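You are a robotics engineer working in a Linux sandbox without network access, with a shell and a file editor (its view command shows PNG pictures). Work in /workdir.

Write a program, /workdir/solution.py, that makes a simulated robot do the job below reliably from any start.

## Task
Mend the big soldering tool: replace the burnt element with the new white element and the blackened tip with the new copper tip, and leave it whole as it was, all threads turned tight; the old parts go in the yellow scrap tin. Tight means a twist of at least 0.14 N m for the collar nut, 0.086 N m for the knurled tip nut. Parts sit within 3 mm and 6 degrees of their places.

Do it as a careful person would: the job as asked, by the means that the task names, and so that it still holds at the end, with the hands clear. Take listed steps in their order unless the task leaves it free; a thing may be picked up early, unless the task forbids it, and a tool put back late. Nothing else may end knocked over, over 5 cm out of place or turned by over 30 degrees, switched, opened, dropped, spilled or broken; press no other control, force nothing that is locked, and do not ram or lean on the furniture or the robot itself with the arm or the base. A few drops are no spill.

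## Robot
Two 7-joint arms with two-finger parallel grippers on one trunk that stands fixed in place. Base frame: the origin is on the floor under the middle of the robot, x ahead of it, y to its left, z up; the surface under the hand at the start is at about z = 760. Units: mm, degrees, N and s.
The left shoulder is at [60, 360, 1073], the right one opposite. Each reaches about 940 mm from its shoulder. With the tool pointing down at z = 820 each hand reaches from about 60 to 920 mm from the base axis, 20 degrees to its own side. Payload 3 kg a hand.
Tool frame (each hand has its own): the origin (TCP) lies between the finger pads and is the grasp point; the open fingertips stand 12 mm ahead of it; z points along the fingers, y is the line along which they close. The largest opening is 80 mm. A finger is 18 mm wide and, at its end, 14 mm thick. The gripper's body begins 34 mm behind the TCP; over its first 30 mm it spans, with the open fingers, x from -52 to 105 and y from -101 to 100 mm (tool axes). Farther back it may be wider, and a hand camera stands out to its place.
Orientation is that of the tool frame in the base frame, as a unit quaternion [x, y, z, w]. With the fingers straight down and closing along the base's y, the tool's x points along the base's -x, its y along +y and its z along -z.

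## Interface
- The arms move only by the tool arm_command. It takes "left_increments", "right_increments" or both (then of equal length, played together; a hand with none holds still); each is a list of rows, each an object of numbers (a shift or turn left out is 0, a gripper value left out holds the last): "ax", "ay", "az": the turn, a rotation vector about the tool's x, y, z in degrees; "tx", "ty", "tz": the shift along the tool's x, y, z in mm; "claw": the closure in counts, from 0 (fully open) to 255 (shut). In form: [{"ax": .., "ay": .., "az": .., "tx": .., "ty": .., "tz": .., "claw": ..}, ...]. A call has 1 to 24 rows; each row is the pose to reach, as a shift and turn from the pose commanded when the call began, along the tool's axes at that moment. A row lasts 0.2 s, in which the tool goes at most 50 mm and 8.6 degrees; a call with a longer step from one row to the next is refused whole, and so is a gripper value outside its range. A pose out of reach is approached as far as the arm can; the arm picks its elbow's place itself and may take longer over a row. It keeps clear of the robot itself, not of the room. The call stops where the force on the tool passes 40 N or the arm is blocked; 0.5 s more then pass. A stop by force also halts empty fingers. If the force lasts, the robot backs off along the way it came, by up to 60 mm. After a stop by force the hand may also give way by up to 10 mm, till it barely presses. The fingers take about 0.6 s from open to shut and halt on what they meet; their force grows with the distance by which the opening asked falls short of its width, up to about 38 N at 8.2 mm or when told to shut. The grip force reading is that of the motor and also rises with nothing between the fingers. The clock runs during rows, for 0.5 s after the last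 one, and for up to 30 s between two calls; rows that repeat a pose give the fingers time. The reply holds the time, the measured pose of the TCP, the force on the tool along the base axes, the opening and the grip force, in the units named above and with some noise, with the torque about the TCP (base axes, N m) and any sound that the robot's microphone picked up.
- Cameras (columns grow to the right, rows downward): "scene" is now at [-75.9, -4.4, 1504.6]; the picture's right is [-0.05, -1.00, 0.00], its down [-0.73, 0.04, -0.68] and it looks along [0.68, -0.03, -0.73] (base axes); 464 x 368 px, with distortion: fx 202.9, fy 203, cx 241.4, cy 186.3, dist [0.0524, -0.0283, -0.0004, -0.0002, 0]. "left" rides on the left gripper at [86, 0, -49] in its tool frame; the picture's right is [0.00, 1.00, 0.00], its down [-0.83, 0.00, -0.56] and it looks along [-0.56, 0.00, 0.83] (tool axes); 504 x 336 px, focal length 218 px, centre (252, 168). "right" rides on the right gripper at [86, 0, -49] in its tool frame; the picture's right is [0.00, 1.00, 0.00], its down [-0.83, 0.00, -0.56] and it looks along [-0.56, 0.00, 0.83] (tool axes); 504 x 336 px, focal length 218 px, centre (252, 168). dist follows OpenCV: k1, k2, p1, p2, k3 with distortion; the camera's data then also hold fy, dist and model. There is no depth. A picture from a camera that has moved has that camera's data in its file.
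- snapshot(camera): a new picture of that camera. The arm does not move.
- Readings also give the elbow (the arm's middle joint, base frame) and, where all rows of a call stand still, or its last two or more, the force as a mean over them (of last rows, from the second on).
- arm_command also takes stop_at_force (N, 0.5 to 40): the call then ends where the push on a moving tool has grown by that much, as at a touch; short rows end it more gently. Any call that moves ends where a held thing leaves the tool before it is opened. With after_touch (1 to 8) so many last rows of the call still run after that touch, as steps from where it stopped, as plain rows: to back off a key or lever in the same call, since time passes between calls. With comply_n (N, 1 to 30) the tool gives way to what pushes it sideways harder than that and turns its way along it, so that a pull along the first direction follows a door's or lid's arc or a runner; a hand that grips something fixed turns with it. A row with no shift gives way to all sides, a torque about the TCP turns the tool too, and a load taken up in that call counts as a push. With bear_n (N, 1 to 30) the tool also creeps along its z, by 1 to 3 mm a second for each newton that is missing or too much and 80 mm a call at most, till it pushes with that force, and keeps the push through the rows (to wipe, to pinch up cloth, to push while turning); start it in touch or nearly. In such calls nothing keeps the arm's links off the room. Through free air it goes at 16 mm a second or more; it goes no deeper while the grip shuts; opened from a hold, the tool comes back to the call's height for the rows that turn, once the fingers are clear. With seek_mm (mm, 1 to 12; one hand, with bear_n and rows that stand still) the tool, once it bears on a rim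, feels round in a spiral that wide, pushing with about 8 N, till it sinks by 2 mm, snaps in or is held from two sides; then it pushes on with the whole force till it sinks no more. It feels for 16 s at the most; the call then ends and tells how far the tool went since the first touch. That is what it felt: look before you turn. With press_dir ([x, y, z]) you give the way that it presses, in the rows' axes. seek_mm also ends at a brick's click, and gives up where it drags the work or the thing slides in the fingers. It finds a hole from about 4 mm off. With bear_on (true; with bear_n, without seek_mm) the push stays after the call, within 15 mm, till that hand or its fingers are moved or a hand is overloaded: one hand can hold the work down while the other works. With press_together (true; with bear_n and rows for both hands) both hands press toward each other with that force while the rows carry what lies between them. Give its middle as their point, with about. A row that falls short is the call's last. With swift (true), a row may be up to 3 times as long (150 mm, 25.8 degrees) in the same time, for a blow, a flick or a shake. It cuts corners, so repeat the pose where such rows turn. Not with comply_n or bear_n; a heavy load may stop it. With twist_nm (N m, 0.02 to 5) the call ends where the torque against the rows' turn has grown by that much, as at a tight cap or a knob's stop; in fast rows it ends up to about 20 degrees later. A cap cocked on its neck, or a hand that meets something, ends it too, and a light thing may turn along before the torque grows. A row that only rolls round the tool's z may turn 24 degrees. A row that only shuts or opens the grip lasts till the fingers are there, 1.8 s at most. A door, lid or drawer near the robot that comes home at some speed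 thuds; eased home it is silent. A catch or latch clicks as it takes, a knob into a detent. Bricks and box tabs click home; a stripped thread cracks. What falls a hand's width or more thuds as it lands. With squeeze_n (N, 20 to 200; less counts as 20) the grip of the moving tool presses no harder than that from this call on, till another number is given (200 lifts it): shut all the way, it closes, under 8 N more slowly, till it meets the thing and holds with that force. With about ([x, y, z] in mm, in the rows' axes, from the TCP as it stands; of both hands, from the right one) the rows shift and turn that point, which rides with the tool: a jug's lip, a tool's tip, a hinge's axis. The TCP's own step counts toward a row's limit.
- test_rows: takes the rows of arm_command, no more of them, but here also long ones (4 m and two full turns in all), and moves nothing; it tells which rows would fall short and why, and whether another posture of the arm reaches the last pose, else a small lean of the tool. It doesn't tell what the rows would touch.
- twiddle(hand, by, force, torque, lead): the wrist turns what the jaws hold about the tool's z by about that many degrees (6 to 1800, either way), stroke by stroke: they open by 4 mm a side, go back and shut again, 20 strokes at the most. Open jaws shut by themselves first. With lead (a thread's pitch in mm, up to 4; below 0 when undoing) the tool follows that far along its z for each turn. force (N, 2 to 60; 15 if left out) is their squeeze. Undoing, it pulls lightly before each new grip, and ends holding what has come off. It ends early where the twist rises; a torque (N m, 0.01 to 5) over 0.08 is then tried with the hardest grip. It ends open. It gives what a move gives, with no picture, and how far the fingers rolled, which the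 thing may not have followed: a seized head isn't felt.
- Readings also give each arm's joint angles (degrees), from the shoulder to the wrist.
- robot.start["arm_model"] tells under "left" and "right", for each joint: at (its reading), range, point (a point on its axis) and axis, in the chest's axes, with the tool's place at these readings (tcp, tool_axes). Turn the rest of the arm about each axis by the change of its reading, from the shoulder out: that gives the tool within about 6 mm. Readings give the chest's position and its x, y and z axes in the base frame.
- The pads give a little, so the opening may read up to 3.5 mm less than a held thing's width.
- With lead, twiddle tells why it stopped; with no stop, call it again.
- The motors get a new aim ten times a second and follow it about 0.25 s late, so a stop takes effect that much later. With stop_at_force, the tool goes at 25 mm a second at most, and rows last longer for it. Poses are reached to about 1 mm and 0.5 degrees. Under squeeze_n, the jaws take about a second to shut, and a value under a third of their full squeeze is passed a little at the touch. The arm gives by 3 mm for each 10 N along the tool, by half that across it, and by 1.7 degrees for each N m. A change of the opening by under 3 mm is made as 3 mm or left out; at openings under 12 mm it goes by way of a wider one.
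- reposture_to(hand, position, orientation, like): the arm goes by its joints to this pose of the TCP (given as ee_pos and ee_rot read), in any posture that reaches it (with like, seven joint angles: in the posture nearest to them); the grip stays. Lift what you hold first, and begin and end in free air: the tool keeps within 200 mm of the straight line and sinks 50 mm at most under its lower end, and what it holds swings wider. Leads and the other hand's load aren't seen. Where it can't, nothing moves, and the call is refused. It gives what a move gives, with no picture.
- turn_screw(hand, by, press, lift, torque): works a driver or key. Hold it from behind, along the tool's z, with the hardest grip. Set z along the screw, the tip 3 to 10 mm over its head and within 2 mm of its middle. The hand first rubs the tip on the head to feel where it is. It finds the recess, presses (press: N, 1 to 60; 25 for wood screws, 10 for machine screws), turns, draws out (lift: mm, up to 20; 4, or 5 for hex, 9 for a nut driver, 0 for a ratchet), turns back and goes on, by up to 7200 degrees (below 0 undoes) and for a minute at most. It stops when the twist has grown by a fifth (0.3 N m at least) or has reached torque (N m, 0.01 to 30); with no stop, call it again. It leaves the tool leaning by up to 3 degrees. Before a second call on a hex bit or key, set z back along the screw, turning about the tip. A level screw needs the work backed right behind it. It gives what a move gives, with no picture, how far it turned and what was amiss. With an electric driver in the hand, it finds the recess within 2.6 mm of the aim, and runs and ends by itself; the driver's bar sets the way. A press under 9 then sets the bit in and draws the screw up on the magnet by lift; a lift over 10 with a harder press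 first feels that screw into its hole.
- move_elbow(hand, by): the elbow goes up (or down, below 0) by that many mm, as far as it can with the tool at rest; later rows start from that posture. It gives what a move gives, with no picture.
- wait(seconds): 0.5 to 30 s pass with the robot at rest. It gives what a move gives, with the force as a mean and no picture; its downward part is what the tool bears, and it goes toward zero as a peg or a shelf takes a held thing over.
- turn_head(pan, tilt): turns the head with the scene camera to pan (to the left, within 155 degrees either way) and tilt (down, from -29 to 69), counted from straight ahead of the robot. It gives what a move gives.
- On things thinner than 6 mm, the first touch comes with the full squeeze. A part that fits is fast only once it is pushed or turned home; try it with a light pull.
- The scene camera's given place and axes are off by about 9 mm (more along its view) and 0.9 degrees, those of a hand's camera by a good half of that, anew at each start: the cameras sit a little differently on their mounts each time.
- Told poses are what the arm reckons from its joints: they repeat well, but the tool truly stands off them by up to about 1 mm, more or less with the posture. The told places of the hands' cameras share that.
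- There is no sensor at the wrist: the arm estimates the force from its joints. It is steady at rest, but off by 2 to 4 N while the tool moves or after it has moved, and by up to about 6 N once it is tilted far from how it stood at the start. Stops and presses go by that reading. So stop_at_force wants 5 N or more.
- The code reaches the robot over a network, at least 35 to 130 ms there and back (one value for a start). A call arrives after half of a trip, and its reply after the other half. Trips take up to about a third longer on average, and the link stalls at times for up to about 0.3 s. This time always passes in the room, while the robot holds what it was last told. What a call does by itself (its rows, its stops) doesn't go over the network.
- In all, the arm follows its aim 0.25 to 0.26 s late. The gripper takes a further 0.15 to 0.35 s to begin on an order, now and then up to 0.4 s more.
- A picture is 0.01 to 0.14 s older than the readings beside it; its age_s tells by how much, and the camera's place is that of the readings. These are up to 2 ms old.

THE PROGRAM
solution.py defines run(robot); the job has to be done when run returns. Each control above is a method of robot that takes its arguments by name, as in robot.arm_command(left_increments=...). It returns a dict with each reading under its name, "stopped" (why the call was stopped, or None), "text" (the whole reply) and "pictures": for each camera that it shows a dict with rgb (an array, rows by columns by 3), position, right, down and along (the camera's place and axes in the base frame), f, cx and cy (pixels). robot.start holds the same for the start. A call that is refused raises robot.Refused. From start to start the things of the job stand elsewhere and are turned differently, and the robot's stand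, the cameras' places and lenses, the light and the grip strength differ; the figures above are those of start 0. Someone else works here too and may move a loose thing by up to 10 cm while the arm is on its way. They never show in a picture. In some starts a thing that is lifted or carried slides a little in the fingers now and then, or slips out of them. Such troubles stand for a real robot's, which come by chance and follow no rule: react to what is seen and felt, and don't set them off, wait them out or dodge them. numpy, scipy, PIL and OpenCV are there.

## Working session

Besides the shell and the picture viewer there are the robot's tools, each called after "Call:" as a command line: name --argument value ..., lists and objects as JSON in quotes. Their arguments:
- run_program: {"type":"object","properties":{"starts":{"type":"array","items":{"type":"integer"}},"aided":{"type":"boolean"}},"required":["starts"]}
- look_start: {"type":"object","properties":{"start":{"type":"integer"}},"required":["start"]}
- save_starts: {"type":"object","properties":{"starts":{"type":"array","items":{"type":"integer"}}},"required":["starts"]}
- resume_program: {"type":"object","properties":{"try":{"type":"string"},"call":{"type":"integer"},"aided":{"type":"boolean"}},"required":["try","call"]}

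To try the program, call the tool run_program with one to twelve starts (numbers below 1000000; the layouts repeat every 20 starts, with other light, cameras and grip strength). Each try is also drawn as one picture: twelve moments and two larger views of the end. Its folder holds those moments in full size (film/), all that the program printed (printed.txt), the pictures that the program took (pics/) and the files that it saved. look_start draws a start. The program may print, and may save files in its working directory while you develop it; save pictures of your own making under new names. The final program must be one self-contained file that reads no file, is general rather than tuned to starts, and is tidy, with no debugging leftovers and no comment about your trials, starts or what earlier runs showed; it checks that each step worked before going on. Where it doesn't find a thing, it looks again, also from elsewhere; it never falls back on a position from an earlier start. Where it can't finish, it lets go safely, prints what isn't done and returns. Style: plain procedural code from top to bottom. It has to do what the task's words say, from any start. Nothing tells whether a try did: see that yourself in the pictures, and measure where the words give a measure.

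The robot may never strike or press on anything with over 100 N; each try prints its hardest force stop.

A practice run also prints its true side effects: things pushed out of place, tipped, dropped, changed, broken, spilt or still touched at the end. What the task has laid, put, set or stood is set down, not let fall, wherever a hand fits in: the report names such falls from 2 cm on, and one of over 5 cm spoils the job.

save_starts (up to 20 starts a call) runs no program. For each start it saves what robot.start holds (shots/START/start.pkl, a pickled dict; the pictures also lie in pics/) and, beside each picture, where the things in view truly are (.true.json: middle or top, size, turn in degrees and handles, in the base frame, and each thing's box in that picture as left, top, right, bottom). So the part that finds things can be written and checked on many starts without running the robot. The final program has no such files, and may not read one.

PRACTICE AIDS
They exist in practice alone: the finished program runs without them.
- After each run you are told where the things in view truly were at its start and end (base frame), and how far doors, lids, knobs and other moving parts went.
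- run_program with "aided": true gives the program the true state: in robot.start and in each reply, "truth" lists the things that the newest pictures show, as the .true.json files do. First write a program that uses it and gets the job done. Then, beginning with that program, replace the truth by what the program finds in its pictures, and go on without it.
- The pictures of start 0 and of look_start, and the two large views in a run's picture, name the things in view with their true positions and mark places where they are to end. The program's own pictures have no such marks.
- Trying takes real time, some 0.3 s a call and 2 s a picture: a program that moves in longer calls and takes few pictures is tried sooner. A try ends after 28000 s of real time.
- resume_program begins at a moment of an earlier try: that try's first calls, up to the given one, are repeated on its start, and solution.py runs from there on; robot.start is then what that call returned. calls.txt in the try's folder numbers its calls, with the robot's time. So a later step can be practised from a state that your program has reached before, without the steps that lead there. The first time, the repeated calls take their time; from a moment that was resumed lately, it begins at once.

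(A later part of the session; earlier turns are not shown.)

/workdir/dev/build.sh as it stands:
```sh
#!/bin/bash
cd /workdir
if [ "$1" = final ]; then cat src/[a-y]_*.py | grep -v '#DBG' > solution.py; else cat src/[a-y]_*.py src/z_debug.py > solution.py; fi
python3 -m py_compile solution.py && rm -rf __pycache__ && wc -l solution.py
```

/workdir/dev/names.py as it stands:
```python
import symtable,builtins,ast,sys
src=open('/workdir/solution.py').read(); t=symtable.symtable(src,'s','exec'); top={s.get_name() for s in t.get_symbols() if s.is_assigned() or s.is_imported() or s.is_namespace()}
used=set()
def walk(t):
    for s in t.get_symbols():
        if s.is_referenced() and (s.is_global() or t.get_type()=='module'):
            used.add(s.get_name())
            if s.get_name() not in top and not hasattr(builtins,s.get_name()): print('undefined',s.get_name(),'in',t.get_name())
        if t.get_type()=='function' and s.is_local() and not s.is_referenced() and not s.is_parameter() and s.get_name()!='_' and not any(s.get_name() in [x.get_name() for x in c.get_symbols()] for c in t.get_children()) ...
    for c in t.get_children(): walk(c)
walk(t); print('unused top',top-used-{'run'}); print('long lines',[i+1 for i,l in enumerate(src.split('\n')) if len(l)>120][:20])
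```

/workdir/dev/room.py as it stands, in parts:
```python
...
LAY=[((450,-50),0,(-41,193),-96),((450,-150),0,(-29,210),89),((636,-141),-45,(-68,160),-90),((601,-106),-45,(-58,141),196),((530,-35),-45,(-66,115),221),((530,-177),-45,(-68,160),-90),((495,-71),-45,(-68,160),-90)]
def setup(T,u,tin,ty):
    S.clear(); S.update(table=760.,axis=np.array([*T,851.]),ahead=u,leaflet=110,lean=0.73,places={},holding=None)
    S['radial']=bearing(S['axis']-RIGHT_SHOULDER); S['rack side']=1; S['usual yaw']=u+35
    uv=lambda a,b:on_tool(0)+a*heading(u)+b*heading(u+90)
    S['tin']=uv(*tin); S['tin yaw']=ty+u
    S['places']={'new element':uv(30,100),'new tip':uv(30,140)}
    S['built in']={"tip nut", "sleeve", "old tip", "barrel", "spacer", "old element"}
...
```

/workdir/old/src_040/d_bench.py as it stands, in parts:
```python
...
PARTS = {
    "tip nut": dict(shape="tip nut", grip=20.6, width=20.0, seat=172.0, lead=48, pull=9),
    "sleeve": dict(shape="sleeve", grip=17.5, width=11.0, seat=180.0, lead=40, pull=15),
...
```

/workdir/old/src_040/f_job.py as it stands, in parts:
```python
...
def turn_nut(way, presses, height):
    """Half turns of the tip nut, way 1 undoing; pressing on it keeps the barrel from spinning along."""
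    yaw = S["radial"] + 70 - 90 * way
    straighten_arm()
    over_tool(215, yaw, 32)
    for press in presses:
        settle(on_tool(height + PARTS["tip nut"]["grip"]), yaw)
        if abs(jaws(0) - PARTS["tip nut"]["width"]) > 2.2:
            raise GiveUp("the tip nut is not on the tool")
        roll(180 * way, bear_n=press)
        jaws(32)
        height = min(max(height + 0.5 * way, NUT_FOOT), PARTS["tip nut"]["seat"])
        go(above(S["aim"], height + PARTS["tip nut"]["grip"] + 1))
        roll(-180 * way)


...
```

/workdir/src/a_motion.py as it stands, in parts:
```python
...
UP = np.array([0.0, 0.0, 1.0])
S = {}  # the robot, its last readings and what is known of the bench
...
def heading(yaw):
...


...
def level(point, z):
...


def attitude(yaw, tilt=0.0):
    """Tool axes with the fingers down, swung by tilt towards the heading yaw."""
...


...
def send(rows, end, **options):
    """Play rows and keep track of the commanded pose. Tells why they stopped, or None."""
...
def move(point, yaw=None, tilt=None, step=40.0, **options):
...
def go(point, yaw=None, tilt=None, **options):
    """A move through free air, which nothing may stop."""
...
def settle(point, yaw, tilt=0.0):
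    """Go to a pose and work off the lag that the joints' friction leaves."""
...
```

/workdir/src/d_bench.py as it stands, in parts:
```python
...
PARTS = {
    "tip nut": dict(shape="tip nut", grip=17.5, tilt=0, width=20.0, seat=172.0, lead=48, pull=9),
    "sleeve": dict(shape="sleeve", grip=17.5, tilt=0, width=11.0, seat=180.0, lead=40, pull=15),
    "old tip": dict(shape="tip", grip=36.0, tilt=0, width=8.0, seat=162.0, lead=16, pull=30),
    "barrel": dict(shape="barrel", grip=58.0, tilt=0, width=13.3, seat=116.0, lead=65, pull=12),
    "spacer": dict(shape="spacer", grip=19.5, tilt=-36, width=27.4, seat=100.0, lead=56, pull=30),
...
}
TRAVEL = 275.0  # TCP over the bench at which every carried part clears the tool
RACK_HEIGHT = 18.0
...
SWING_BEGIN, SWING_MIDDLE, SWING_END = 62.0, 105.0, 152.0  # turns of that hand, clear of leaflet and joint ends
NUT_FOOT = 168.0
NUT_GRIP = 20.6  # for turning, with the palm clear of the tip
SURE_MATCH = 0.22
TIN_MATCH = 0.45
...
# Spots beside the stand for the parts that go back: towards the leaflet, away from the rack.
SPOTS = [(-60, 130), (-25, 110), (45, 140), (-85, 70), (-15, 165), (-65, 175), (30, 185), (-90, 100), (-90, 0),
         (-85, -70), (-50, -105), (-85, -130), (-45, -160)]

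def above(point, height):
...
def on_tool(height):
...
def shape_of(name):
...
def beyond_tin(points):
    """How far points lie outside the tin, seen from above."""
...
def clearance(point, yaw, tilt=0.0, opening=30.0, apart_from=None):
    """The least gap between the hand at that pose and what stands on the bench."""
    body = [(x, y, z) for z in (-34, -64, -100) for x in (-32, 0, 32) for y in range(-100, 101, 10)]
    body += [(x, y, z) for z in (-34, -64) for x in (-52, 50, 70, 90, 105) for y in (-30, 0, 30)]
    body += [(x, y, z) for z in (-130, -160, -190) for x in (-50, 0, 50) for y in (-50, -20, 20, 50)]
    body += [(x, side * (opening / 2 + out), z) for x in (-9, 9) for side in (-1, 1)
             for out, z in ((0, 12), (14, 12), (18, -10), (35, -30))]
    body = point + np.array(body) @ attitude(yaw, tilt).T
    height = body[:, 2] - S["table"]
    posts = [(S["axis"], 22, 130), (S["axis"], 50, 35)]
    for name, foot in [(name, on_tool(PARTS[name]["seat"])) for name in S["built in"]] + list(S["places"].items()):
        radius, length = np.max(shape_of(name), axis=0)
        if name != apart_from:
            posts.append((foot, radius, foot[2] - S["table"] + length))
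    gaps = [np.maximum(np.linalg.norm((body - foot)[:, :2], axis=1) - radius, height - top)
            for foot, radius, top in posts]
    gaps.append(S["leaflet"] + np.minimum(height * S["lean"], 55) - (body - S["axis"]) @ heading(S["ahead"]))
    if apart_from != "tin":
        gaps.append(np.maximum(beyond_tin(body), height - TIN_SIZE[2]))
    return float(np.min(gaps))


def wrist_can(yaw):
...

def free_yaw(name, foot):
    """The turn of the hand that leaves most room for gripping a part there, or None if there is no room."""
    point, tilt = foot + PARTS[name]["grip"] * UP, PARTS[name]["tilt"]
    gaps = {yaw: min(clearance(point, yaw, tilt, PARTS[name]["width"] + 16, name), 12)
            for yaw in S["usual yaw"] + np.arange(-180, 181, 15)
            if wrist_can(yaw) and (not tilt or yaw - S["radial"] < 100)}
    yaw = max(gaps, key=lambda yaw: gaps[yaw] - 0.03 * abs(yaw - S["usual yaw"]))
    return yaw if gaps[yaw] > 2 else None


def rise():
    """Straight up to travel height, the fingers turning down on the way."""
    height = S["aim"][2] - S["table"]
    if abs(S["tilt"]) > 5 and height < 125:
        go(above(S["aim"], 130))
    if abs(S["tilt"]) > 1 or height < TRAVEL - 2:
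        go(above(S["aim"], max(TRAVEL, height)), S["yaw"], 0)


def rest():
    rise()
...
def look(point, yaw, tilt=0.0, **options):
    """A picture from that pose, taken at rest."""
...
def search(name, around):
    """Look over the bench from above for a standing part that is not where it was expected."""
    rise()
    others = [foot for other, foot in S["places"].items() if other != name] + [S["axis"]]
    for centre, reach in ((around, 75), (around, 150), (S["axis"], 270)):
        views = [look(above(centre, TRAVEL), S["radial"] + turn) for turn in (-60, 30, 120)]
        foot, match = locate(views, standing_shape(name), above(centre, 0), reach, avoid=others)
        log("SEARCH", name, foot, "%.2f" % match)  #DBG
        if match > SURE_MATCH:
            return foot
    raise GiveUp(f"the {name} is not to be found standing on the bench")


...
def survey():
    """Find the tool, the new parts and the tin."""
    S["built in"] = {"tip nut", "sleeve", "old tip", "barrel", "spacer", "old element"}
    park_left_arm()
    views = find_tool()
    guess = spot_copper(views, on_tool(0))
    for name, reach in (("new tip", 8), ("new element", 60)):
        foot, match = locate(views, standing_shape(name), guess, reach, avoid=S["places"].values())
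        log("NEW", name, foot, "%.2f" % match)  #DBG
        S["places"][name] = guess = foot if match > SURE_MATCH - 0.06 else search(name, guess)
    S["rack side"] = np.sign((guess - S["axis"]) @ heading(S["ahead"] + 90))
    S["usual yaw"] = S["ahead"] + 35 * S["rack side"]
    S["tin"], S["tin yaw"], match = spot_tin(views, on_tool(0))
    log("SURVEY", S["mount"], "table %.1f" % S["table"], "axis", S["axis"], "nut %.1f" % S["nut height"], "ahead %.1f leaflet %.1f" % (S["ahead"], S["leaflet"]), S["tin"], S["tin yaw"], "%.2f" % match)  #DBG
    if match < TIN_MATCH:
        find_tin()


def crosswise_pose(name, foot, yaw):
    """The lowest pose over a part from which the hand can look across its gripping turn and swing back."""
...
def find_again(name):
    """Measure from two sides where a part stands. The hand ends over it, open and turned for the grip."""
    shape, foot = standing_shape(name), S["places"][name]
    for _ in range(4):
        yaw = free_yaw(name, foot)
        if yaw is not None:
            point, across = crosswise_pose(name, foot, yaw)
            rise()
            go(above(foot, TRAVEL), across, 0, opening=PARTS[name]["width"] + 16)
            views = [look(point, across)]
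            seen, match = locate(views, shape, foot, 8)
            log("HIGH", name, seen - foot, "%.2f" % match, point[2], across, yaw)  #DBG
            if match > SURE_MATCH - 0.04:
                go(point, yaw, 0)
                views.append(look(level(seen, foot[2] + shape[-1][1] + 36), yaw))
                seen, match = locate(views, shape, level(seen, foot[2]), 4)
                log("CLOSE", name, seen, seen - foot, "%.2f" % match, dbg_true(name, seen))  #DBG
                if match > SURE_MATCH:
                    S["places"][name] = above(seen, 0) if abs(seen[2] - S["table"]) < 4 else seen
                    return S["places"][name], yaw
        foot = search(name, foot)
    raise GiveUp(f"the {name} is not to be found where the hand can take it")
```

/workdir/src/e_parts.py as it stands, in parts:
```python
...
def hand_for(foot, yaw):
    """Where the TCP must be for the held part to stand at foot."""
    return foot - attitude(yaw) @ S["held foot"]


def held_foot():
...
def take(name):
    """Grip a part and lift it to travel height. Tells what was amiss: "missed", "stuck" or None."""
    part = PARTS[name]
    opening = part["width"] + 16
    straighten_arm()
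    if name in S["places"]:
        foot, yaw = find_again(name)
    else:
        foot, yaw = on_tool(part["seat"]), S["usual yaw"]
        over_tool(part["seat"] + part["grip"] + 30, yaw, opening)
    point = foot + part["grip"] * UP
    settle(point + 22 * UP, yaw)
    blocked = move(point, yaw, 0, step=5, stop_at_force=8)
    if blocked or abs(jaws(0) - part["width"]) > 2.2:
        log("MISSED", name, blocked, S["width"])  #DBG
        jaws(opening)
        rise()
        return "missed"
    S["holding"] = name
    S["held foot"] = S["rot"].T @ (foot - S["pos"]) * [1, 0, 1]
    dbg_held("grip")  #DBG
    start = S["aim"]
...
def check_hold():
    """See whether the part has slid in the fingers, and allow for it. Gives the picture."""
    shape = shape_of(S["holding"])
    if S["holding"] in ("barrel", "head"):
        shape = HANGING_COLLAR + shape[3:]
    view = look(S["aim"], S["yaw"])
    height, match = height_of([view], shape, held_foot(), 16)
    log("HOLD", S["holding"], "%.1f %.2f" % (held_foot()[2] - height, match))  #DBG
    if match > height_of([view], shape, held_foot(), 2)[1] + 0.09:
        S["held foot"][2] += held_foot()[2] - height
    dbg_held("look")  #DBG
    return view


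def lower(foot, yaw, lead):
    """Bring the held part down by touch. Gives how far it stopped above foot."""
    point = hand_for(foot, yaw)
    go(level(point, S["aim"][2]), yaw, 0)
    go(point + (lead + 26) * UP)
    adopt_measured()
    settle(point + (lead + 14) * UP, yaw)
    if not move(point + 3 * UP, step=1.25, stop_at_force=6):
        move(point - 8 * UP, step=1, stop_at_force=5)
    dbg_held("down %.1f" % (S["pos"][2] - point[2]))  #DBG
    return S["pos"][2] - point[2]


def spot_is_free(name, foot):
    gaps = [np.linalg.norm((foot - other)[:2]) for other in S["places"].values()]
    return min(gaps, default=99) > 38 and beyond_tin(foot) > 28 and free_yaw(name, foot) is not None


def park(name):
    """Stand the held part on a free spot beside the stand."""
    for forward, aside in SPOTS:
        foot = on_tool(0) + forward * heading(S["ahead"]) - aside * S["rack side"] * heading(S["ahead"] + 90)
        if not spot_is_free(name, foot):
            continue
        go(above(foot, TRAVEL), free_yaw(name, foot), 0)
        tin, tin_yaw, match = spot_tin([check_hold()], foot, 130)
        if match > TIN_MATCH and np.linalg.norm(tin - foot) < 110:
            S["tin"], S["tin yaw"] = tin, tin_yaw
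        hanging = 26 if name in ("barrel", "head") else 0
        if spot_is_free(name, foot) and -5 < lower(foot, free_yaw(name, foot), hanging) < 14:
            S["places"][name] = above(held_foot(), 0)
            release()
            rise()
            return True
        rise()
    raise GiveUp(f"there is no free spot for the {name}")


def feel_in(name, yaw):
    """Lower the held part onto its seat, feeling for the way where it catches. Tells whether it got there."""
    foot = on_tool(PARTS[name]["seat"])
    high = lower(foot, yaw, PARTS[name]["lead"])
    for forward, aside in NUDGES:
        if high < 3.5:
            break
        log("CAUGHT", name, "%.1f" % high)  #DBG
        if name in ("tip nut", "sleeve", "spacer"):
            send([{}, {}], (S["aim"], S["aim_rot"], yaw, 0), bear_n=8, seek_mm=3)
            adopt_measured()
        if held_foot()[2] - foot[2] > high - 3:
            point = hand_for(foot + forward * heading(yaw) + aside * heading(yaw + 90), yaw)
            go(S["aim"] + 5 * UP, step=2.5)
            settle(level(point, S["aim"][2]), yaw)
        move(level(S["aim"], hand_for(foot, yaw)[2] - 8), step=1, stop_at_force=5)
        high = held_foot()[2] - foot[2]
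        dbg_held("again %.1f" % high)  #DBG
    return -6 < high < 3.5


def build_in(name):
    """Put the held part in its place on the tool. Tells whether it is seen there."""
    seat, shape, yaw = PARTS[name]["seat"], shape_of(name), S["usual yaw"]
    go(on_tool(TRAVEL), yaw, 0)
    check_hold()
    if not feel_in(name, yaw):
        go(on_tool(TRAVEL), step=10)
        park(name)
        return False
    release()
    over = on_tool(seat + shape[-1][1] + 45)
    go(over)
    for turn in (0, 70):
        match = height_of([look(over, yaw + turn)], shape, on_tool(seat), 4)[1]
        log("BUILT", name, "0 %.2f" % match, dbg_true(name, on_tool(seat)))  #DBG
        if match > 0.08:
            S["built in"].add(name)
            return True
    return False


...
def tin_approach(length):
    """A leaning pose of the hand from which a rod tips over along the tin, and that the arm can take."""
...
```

View /workdir/pics/v6.png

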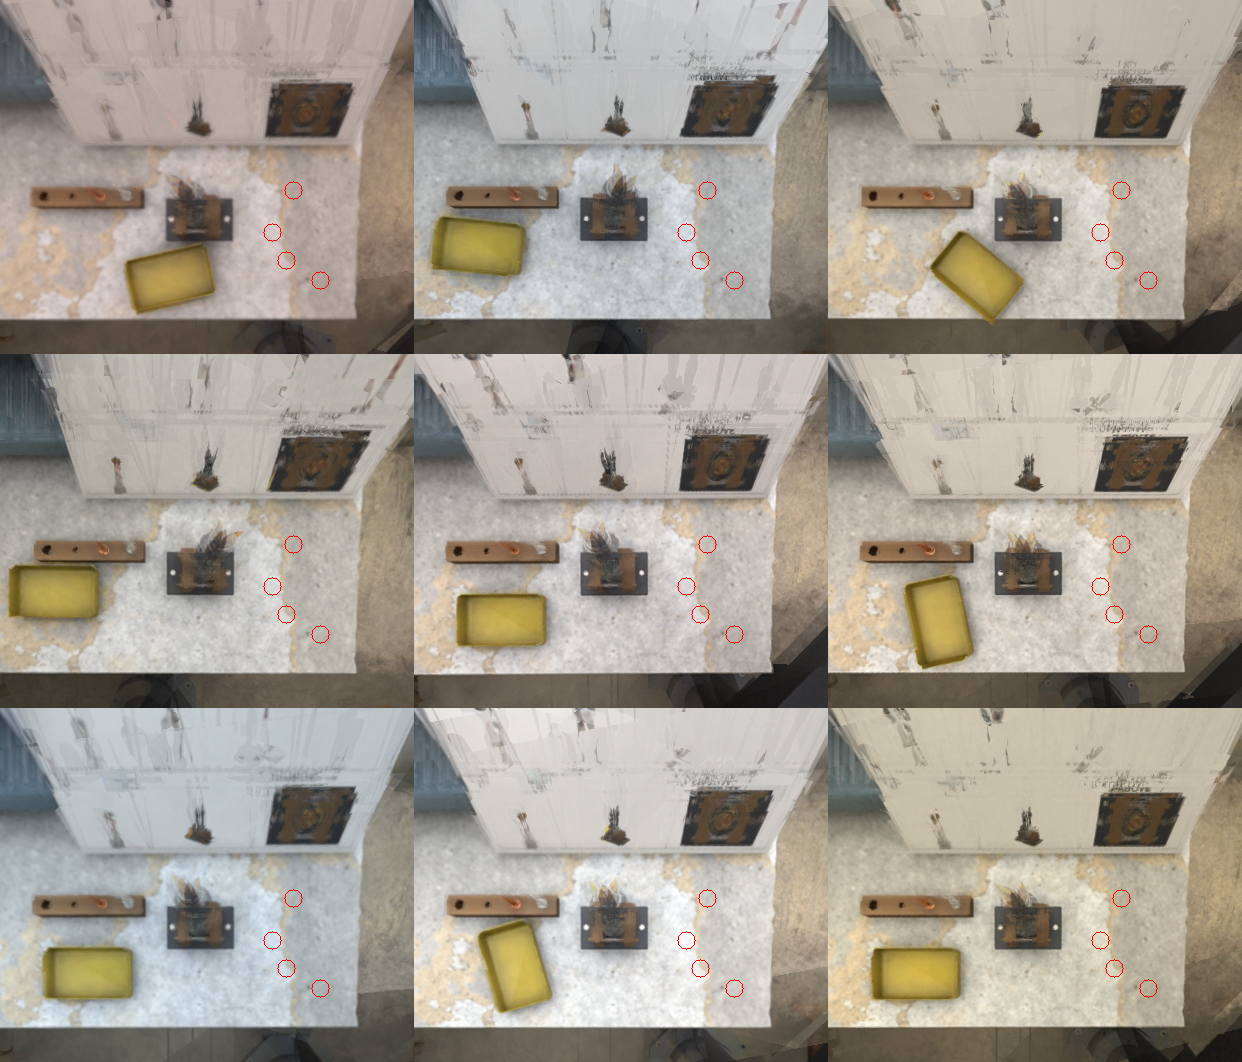

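```bash
cd /workdir; cp old/src_040/*.py src/; python3 - <<'E'
def sub(f, a, b, n=1):
    s=open(f).read(); assert s.count(a)==n,(f,a,s.count(a))
    open(f,'w').write(s.replace(a,b))
d='src/d_bench.py'; e='src/e_parts.py'; j='src/f_job.py'
sub(d,'shape="tip nut", grip=20.6','shape="tip nut", grip=17.5')
sub(d,'''TRAVEL = 275.0''','''LEANING_GRIP = (19.5, -36.0)  # only a leaning hand reaches well down the spacer with its palm clear of the element
TRAVEL = 275.0''')
sub(d,'''NUT_FOOT = 168.0
''','''NUT_FOOT = 168.0
NUT_GRIP = 20.6  # for turning, with the palm clear of the tip
''')
sub(j,'PARTS["tip nut"]["grip"]','NUT_GRIP',2)
sub(d,'''SPOTS = [(-60, 130), (-25, 110), (45, 140), (-85, 70), (-15, 165), (-65, 175), (30, 185), (-90, 100), (-90, 0),
         (-85, -70), (-50, -105), (-85, -130), (-45, -160)]''','''SPOTS = [(-60, 130), (-18, 108), (45, 140), (-90, 180), (-85, 70), (-15, 165), (30, 185), (-100, 125), (-100, 0),
         (-85, -70), (-50, -105), (-95, -130), (-45, -160)]''')
sub(d,'''    body += [(x, side * (opening''','''    body += [(x, y, z) for z in (-130, -160, -190) for x in (-50, 0, 50) for y in (-50, -20, 20, 50)]
    body += [(x, side * (opening''')
sub(d,'''def free_yaw(name, foot):
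    """The turn of the hand that leaves most room for gripping a part there, or None if there is no room."""
    point, opening = foot + PARTS[name]["grip"] * UP, PARTS[name]["width"] + 16
    gaps = {yaw: min(clearance(point, yaw, 0, opening, name), 12)
            for yaw in S["usual yaw"] + np.arange(-180, 181, 15) if wrist_can(yaw)}
''','''def grips(name):
    """The ways of holding a part, best first, as TCP over its foot and tilt of the hand."""
    return ([LEANING_GRIP] if name == "spacer" else []) + [(PARTS[name]["grip"], 0.0)]


def held_tilt():
    return S["grip"][1] if S["holding"] else 0.0


def free_yaw(name, foot, grip):
    """The turn of the hand that leaves most room for that grip on a part there, or None if there is no room."""
    point, tilt, opening = foot + grip[0] * UP, grip[1], PARTS[name]["width"] + 16
    gaps = {yaw: min(clearance(point, yaw, tilt, opening, name), clearance(point + 32 * UP, yaw, 0, opening, name), 10)
            for yaw in S["usual yaw"] + np.arange(-180, 181, 15)
            if wrist_can(yaw) and (not tilt or yaw - S["radial"] < 100)}
''')
sub(d,'''    """Straight up to travel height, the fingers turning down on the way."""
''','''    """Straight up to travel height; empty fingers turn down on the way."""
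''')
sub(d,'''S["yaw"], 0)


def rest''','''S["yaw"], held_tilt())


def rest''')
sub(d,'''    others = [foot for other, foot in S["places"].items() if other != name] + [S["axis"]]
''','''    others = [foot for other, foot in S["places"].items() if other != name] + [S["axis"]]
    others += [] if name.startswith("new") else S["rack holes"]
''')
sub(d,'''    S["rack side"] =''','''    S["rack holes"] = [guess + hole * (S["places"]["new tip"] - guess) for hole in range(4)]
    S["rack side"] =''')
sub(d,'''        yaw = free_yaw(name, foot)
        if yaw is not None:
''','''        roomy = [grip for grip in grips(name) if free_yaw(name, foot, grip) is not None]
        if roomy:
            yaw = free_yaw(name, foot, roomy[0])
''')
sub(d,'return S["places"][name], yaw\n','return S["places"][name], yaw, roomy[0]\n')
sub(e,'attitude(yaw) @ S["held foot"]','attitude(yaw, held_tilt()) @ S["held foot"]')
sub(e,'''        foot, yaw = find_again(name)
    else:
        foot, yaw = on_tool(part["seat"]), S["usual yaw"]
''','''        foot, yaw, S["grip"] = find_again(name)
    else:
        foot, yaw, S["grip"] = on_tool(part["seat"]), S["usual yaw"], grips(name)[0]
''')
sub(e,'''    point = foot + part["grip"] * UP
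    settle(point + 22 * UP, yaw)
    blocked = move(point, yaw, 0, step=5, stop_at_force=8)
''','''    point, tilt = foot + S["grip"][0] * UP, S["grip"][1]
    settle(point + 22 * UP, yaw, tilt)
    blocked = move(point, yaw, tilt, step=5, stop_at_force=8)
''')
sub(e,'view = look(S["aim"], S["yaw"])','view = look(S["aim"], S["yaw"], held_tilt())')
sub(e,'S["held foot"][2] += held_foot()[2] - height','S["held foot"] += S["rot"][2] * (height - held_foot()[2])')
sub(e,'go(level(point, S["aim"][2]), yaw, 0)','go(level(point, S["aim"][2]), yaw, held_tilt())')
sub(e,'settle(point + (lead + 14) * UP, yaw)','settle(point + (lead + 14) * UP, yaw, held_tilt())')
sub(e,'> 28 and free_yaw(name, foot) is not None','> 28 and free_yaw(name, foot, S["grip"]) is not None')
sub(e,'go(above(foot, TRAVEL), free_yaw(name, foot), 0)','go(above(foot, TRAVEL), free_yaw(name, foot, S["grip"]), held_tilt())')
sub(e,'lower(foot, free_yaw(name, foot), hanging)','lower(foot, free_yaw(name, foot, S["grip"]), hanging)')
sub(e,'''            send([{}, {}], (S["aim"], S["aim_rot"], yaw, 0), bear_n=8, seek_mm=3)
''','''            down = list(map(float, -S["aim_rot"][2]))
            send([{}, {}], (S["aim"], S["aim_rot"], yaw, held_tilt()), bear_n=8, seek_mm=3, press_dir=down)
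''')
sub(e,'settle(level(point, S["aim"][2]), yaw)','settle(level(point, S["aim"][2]), yaw, held_tilt())')
sub(e,'    go(on_tool(TRAVEL), yaw, 0)\n','    go(on_tool(TRAVEL), yaw, held_tilt())\n')
E
grep -n "held_tilt\|S\[\"grip\"\]\|, 0)" src/e_parts.py | cut -c1-140; dev/build.sh; python3 dev/names.py | tail -5; awk 'length>120 && !/#DBG/' src/[a-f]*.py; sed -n 1,40p dev/mock.py
```

```text
7:    return foot - attitude(yaw, held_tilt()) @ S["held foot"]
21:        follow([(S["aim"] - depth * UP, S["yaw"], 0) for depth in (14, 0, 14, 0, 14, 0, 0, 0)])
36:        foot, yaw, S["grip"] = find_again(name)
38:        foot, yaw, S["grip"] = on_tool(part["seat"]), S["usual yaw"], grips(name)[0]
40:    point, tilt = foot + S["grip"][0] * UP, S["grip"][1]
71:    view = look(S["aim"], S["yaw"], held_tilt())
83:    go(level(point, S["aim"][2]), yaw, held_tilt())
86:    settle(point + (lead + 14) * UP, yaw, held_tilt())
95:    return min(gaps, default=99) > 38 and beyond_tin(foot) > 28 and free_yaw(name, foot, S["grip"]) is not None
104:        go(above(foot, TRAVEL), free_yaw(name, foot, S["grip"]), held_tilt())
109:        if spot_is_free(name, foot) and -5 < lower(foot, free_yaw(name, foot, S["grip"]), hanging) < 14:
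110:            S["places"][name] = above(held_foot(), 0)
128:            send([{}, {}], (S["aim"], S["aim_rot"], yaw, held_tilt()), bear_n=8, seek_mm=3, press_dir=down)
133:            settle(level(point, S["aim"][2]), yaw, held_tilt())
143:    go(on_tool(TRAVEL), yaw, held_tilt())
187:        route = [(above(point, TRAVEL), (S["yaw"] + yaw) / 2, 0), (above(point, TRAVEL), yaw, 0),
209:        go(above(point, TRAVEL), yaw, 0)
236:                S["places"][name] = above(held_foot(), 0)
1281 solution.py
unused local tilt in free_yaw
unused local opening in free_yaw
unused local aside in calibrate_over
unused top {'_time'}
long lines [721, 1146, 1238, 1247, 1254, 1258, 1262, 1269, 1270, 1272, 1277]
# kinematic mock: catches crashes only
import sys,runpy,pickle,json,numpy as np,os
from scipy.spatial.transform import Rotation as Rot
s=int(sys.argv[1]) if len(sys.argv)>1 else 3
class R:
    class Refused(Exception): pass
    def __init__(q):
        q.start=pickle.load(open(f'/workdir/shots/{s}/start.pkl','rb'))
        t=json.load(open(f'/workdir/shots/{s}/pics/000_scene.true.json'))['things']
        c=[x for x in t if x['name']=='collar nut'][0]
        for n in ('tip sleeve','blackened tip','ceramic spacer','burnt element','knurled tip nut','steel barrel'): t=[x for x in t if x['name']!=n]+[dict(c,name=n)]
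        q.start['truth']=t; q.r=dict(q.start); q.p=np.array(q.r['right_ee_pos']); q.R=Rot.from_quat(q.r['right_ee_rot']); q.n=0
    def arm_command(q,right_increments=None,left_increments=None,**k):
        q.n+=1
        if right_increments:
            assert 1<=len(right_increments)<=24
            pp=np.zeros(3);pr=Rot.identity()
            for r in right_increments:
                d=np.array([r.get(a,0) for a in('tx','ty','tz')]);v=Rot.from_rotvec([r.get(a,0) for a in('ax','ay','az')],degrees=True)
                st=(pr.inv()*v).as_rotvec(degrees=True)
                assert np.linalg.norm(d-pp)<=50 and (np.linalg.norm(st)<=8.6 or (np.linalg.norm(st[:2])<1e-6 and abs(st[2])<=24)),(r,st)
                pp,pr=d,v
                if 'claw' in r: assert 0<=r['claw']<=255; q.r['right_gripper_width']=max(10,80*(1-r['claw']/255))
            q.p=q.p+q.R.apply(d);q.R=q.R*v
        q.r.update(right_ee_pos=list(q.p),right_ee_rot=list(q.R.as_quat()),stopped=None,text='')
        return dict(q.r)
    def snapshot(q,camera): return dict(pictures={camera:q.start['pictures'][camera]},truth=q.start['truth'],text='',stopped=None)
os.makedirs('/tmp/mock',exist_ok=True);os.chdir('/tmp/mock')
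r=R();runpy.run_path('/workdir/solution.py')['run'](r);print('calls',r.n)
```

```bash
cd /workdir; sed -i 's/opening, name), 10)$/opening, name), 12)/' src/d_bench.py; cat > dev/room3.py <<'E'
from room import *
def gap(name,f):
    g=grips(name)[0]; y=free_yaw(name,f,g)
    if y is None: return name+' NONE'
    return '%s y%d g%.0f x%d'%(name,y-S['ahead'],clearance(f+g[0]*UP,y,g[1],PARTS[name]['width']+16,name),crosswise_pose(name,f,y)[0][2]-760)
class R:
    def test_rows(s,**k): return {'text':''}
def tinap(l):
    S.update(robot=R(),aim=np.zeros(3),aim_rot=np.eye(3),yaw=0)
    p,y,t=tin_approach(l); return 'tin y%d t%d g%.0f'%(y-S['ahead'],t,clearance(p,y,t,apart_from='tin'))
rng=np.random.default_rng(0)
for L in LAY[:5]+[((566,-71),-45,(-88,45),100),((566,-71),-45,(-85,75),45),((566,-71),-45,(-40,215),90)]:
    uv=setup(*L); out=[]
    for name in ('tip nut','sleeve','old tip','barrel','spacer','old element'):
        S['built in'].discard(name)
        if 'old' in name: out.append(tinap(PARTS[name]['grip'])); continue
        S['grip']=grips(name)[0]
        f=next(uv(a,-b) for a,b in SPOTS if spot_is_free(name,uv(a,-b))); out.append(gap(name,f)); S['places'][name]=f
    out.append('\n      back'); res={}
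    for name in ('new element','spacer','barrel','new tip','sleeve','tip nut'):
        out.append(gap(name,S['places'][name])); base=S['places'].pop(name)
        if 'new' not in name:
          r=[]
          for k in range(100):
            f=base+rng.uniform(30,100)*heading(rng.uniform(0,360)); d=f-on_tool(0); R_=shape_of(name)[0][0]
            if not -140+R_<d@heading(L[1])<100-R_ or d@heading(L[1]+90)<-225+R_ or np.linalg.norm(d)<60+R_ or beyond_tin(f)<20 or min([np.linalg.norm(f-p)-shape_of(n)[0][0]-R_ for n,p in S['places'].items()]+[99])<15: continue
            r.append(any(free_yaw(name,f,g) is not None for g in grips(name)))
          res[name]=round(float(np.mean(r)),2)
        S['built in'].add(name)
    print('  ',L[0],*out,res,sep='|')
E
cd dev; python3 room3.py
```

```text
  |(450, -50)|tip nut y35 g33 x112|sleeve y35 g16 x112|tin y94 t-30 g33|barrel y35 g20 x112|spacer y5 g11 x112|tin y84 t-30 g39|
      back|new element y110 g11 x112|spacer y5 g11 x112|barrel y35 g20 x112|new tip y35 g15 x112|sleeve y35 g16 x112|tip nut y35 g33 x112|{'spacer': 0.8, 'barrel': 1.0, 'sleeve': 0.92, 'tip nut': 0.96}
  |(450, -150)|tip nut y35 g33 x112|sleeve y35 g16 x112|tin y89 t-30 g40|barrel y35 g20 x112|spacer y5 g11 x112|tin y89 t-30 g48|
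      back|new element y110 g11 x112|spacer y5 g11 x112|barrel y35 g20 x112|new tip y-10 g16 x112|sleeve y35 g16 x112|tip nut y35 g33 x112|{'spacer': 0.91, 'barrel': 1.0, 'sleeve': 0.93, 'tip nut': 0.99}
  |(636, -141)|tip nut y35 g33 x112|sleeve y35 g16 x112|tin y90 t-30 g23|barrel y35 g20 x112|spacer y5 g11 x112|tin y90 t-30 g33|
      back|new element y110 g11 x112|spacer y5 g11 x112|barrel y35 g20 x112|new tip y35 g36 x112|sleeve y35 g16 x112|tip nut y35 g33 x112|{'spacer': 0.93, 'barrel': 1.0, 'sleeve': 0.94, 'tip nut': 1.0}
  |(601, -106)|tip nut y35 g33 x112|sleeve y35 g16 x112|tin y196 t-30 g25|barrel y35 g20 x112|spacer y5 g11 x112|tin y196 t-30 g30|
      back|new element y110 g11 x112|spacer y5 g11 x112|barrel y35 g20 x112|new tip y20 g14 x112|sleeve y35 g16 x112|tip nut y35 g33 x112|{'spacer': 1.0, 'barrel': 1.0, 'sleeve': 0.91, 'tip nut': 0.99}
  |(530, -35)|tip nut y35 g33 x112|sleeve y35 g16 x112|tin y211 t-30 g11|barrel y35 g20 x112|spacer y5 g11 x112|tin y191 t-30 g21|
      back|new element y110 g11 x112|spacer y5 g11 x112|barrel y35 g20 x112|new tip y35 g19 x112|sleeve y35 g16 x112|tip nut y35 g33 x112|{'spacer': 0.88, 'barrel': 1.0, 'sleeve': 0.93, 'tip nut': 0.98}
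  |(566, -71)|tip nut y35 g30 x112|sleeve y35 g16 x112|tin y100 t-30 g13|barrel y35 g20 x112|spacer y5 g11 x112|tin y100 t-30 g19|
      back|new element y110 g11 x112|spacer y5 g11 x112|barrel y35 g20 x112|new tip y35 g36 x112|sleeve y35 g16 x112|tip nut y35 g30 x112|{'spacer': 1.0, 'barrel': 1.0, 'sleeve': 0.96, 'tip nut': 0.99}
  |(566, -71)|tip nut y35 g32 x112|sleeve y35 g16 x112|tin y195 t-30 g23|barrel y35 g20 x112|spacer y5 g11 x112|tin y195 t-30 g33|
      back|new element y110 g11 x112|spacer y5 g11 x112|barrel y35 g20 x112|new tip y35 g36 x112|sleeve y35 g16 x112|tip nut y35 g32 x112|{'spacer': 0.95, 'barrel': 1.0, 'sleeve': 0.93, 'tip nut': 1.0}
  |(566, -71)|tip nut y35 g33 x112|sleeve y35 g16 x112|tin y90 t-30 g42|barrel y35 g20 x112|spacer y5 g11 x112|tin y90 t-30 g58|
      back|new element y110 g11 x112|spacer y5 g11 x112|barrel y35 g20 x112|new tip y20 g15 x112|sleeve y35 g16 x112|tip nut y35 g33 x112|{'spacer': 0.96, 'barrel': 1.0, 'sleeve': 0.88, 'tip nut': 0.98}
```

```bash
cd /workdir/dev; cat > room4.py <<'E'
from room import *
for L in (LAY[0],LAY[2]):
  for name,pl,built in (('sleeve',{'tip nut':(-60,130)},{'new element','spacer','barrel','new tip'}),('spacer',{'tip nut':(-60,130),'sleeve':(-18,108),'barrel':(45,140)},{'new element'})):
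    uv=setup(*L); S['places']={n:uv(a,-b) for n,(a,b) in pl.items()}; S['built in']=built
    print(L[0],name,'(columns v from -20 to -220)')
    for a in range(90,-131,-15):
        row=''
        for b in range(20,221,10):
            f=uv(a,-b); g=[free_yaw(name,f,g) is not None for g in grips(name)]
            row+=' ' + ('o' if min(np.linalg.norm(f-p)-shape_of(n)[0][0]-shape_of(name)[0][0] for n,p in S['places'].items())<3 else '.' if g[0] else ',' if any(g) else 'X')
        print('%5d'%a,row)
E
python3 room4.py; python3 - <<'E'
import json,glob
for f in glob.glob('/workdir/shots/3/pics/*.true.json')[:3]:
    j=json.load(open(f)); j=j['things'] if isinstance(j,dict) else j
    for x in j:
        if 'stand' in x['name'] or 'vice' in x['name'] or 'handle' in x['name'] or 'holder' in x['name']: print(x)
E
```

```text
(450, -50) sleeve (columns v from -20 to -220)
   90  X X X . . . . . . . . . . . . . . . . . .
   75  X X X X . . . . . . . . . . . . . . . . .
   60  X X X X X . . . . . . . . . . . . . . . .
   45  X X X X . . . . . . . . . . . . . . . . .
   30  X X X X X . . . . . . . . . . . . . . . .
   15  X X X X X X . . . . . . . . . . . . . . .
    0  X X X X X X . . . . . . . . . . . . . . .
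  -15  X X X X X X . . . . . . . . . . . . . . .
  -30  X X X X X . . . . . . . . . . . . . . . .
  -45  X X X X . . . . . . o o o . . . . . . . .
  -60  X X X . . . . . . . o o o . . . . . . . .
  -75  . . . . . . . . . . o o o . . . . . . . .
  -90  . . . . . . . . . . . . . . . . . . . . .
 -105  . . . . . . . . . . . . . . . . . . . . .
 -120  . . . . . . . . . . . . . . . . . . . . .
(450, -50) spacer (columns v from -20 to -220)
   90  X X X X X X X X X X X X X X X X X X X , ,
   75  X , , X X X X X X X o o o o o X X X X X ,
   60  X X X X X X X X X o o o o o o o X X X X ,
   45  X X X X X X X X X o o o o o o o X X X X ,
   30  X X X X X X X X X o o o o o o o X X X , ,
   15  X X X X X X X X X X o o o o o X X X X , ,
    0  X X X X X X X X o o o X X X X X X X . . .
  -15  X X X X X X , o o o o o X . . . , , , , .
  -30  X X X X X , , o o o o X . . . , , , , . .
  -45  X X X X X , , , , o o o o o . . . . . . .
  -60  X X X , , , , , , o o o o o . . . . . . .
  -75  , , , , , , , , . o o o o o . . . . . . .
  -90  , , , , , , , , . . . . . . . . . . . . .
 -105  , , , , , . , . . . . . . . . . . . . . .
 -120  , . . . . . . . . . . . . . . . . . . . .
(636, -141) sleeve (columns v from -20 to -220)
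   90  X X X . . . . . . . . . . . . . . . . . .
   75  X X X X . . . . . . . . . . . . . . . . .
   60  X X X X X . . . . . . . . . . . . . . . .
   45  X X X X . . . . . . . . . . . . . . . . .
   30  X X X X X . . . . . . . . . . . . . . . .
   15  X X X X X X . . . . . . . . . . . . . . .
    0  X X X X X X . . . . . . . . . . . . . . .
  -15  X X X X X X . . . . . . . . . . . . . . .
  -30  X X X X X . . . . . . . . . . . . . . . .
  -45  X X X X . . . . . . o o o . . . . . . . .
  -60  X X X . . . . . . o o o o . . . . . . . .
  -75  . . . . . . . . . . o o o . . . . . . . .
  -90  . . . . . . . . . . . . . . . . . . . . .
 -105  . . . . . . . . . . . . . . . . . . . . .
 -120  . . . . . . . . . . . . . . . . . . . . .
(636, -141) spacer (columns v from -20 to -220)
   90  X X X X X X X X X X X X X X X X X X X , ,
   75  X , , X X X X X X X o o o o o X X X X X X
   60  X X X X X X X X X o o o o o o o X X X X X
   45  X X X X X X X X X o o o o o o o X X X X ,
   30  X X X X X X X X X o o o o o o o X X X , ,
   15  X X X X X X X X X X o o o o o X X X X , ,
    0  X X X X X X X X o o o X X X X X X . . . .
  -15  X X X X X X , o o o o o X . . . , . . . ,
  -30  X X X X X , , o o o o X . . . . . . . . .
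  -45  X X X X X , , , , o o o o o . . . . . . .
  -60  X X X , , , , , , o o o o o . . . . . . .
  -75  , , , , , , , , , o o o o o . . . . . . .
  -90  . . . . . , , . . . . . . . . . . . . . .
 -105  . . . . . . . . . . . . . . . . . . . . .
 -120  . . . . . . . . . . . . . . . . . . . . .
```

```bash
cd /workdir; dev/build.sh
```

```text
1281 solution.py
```

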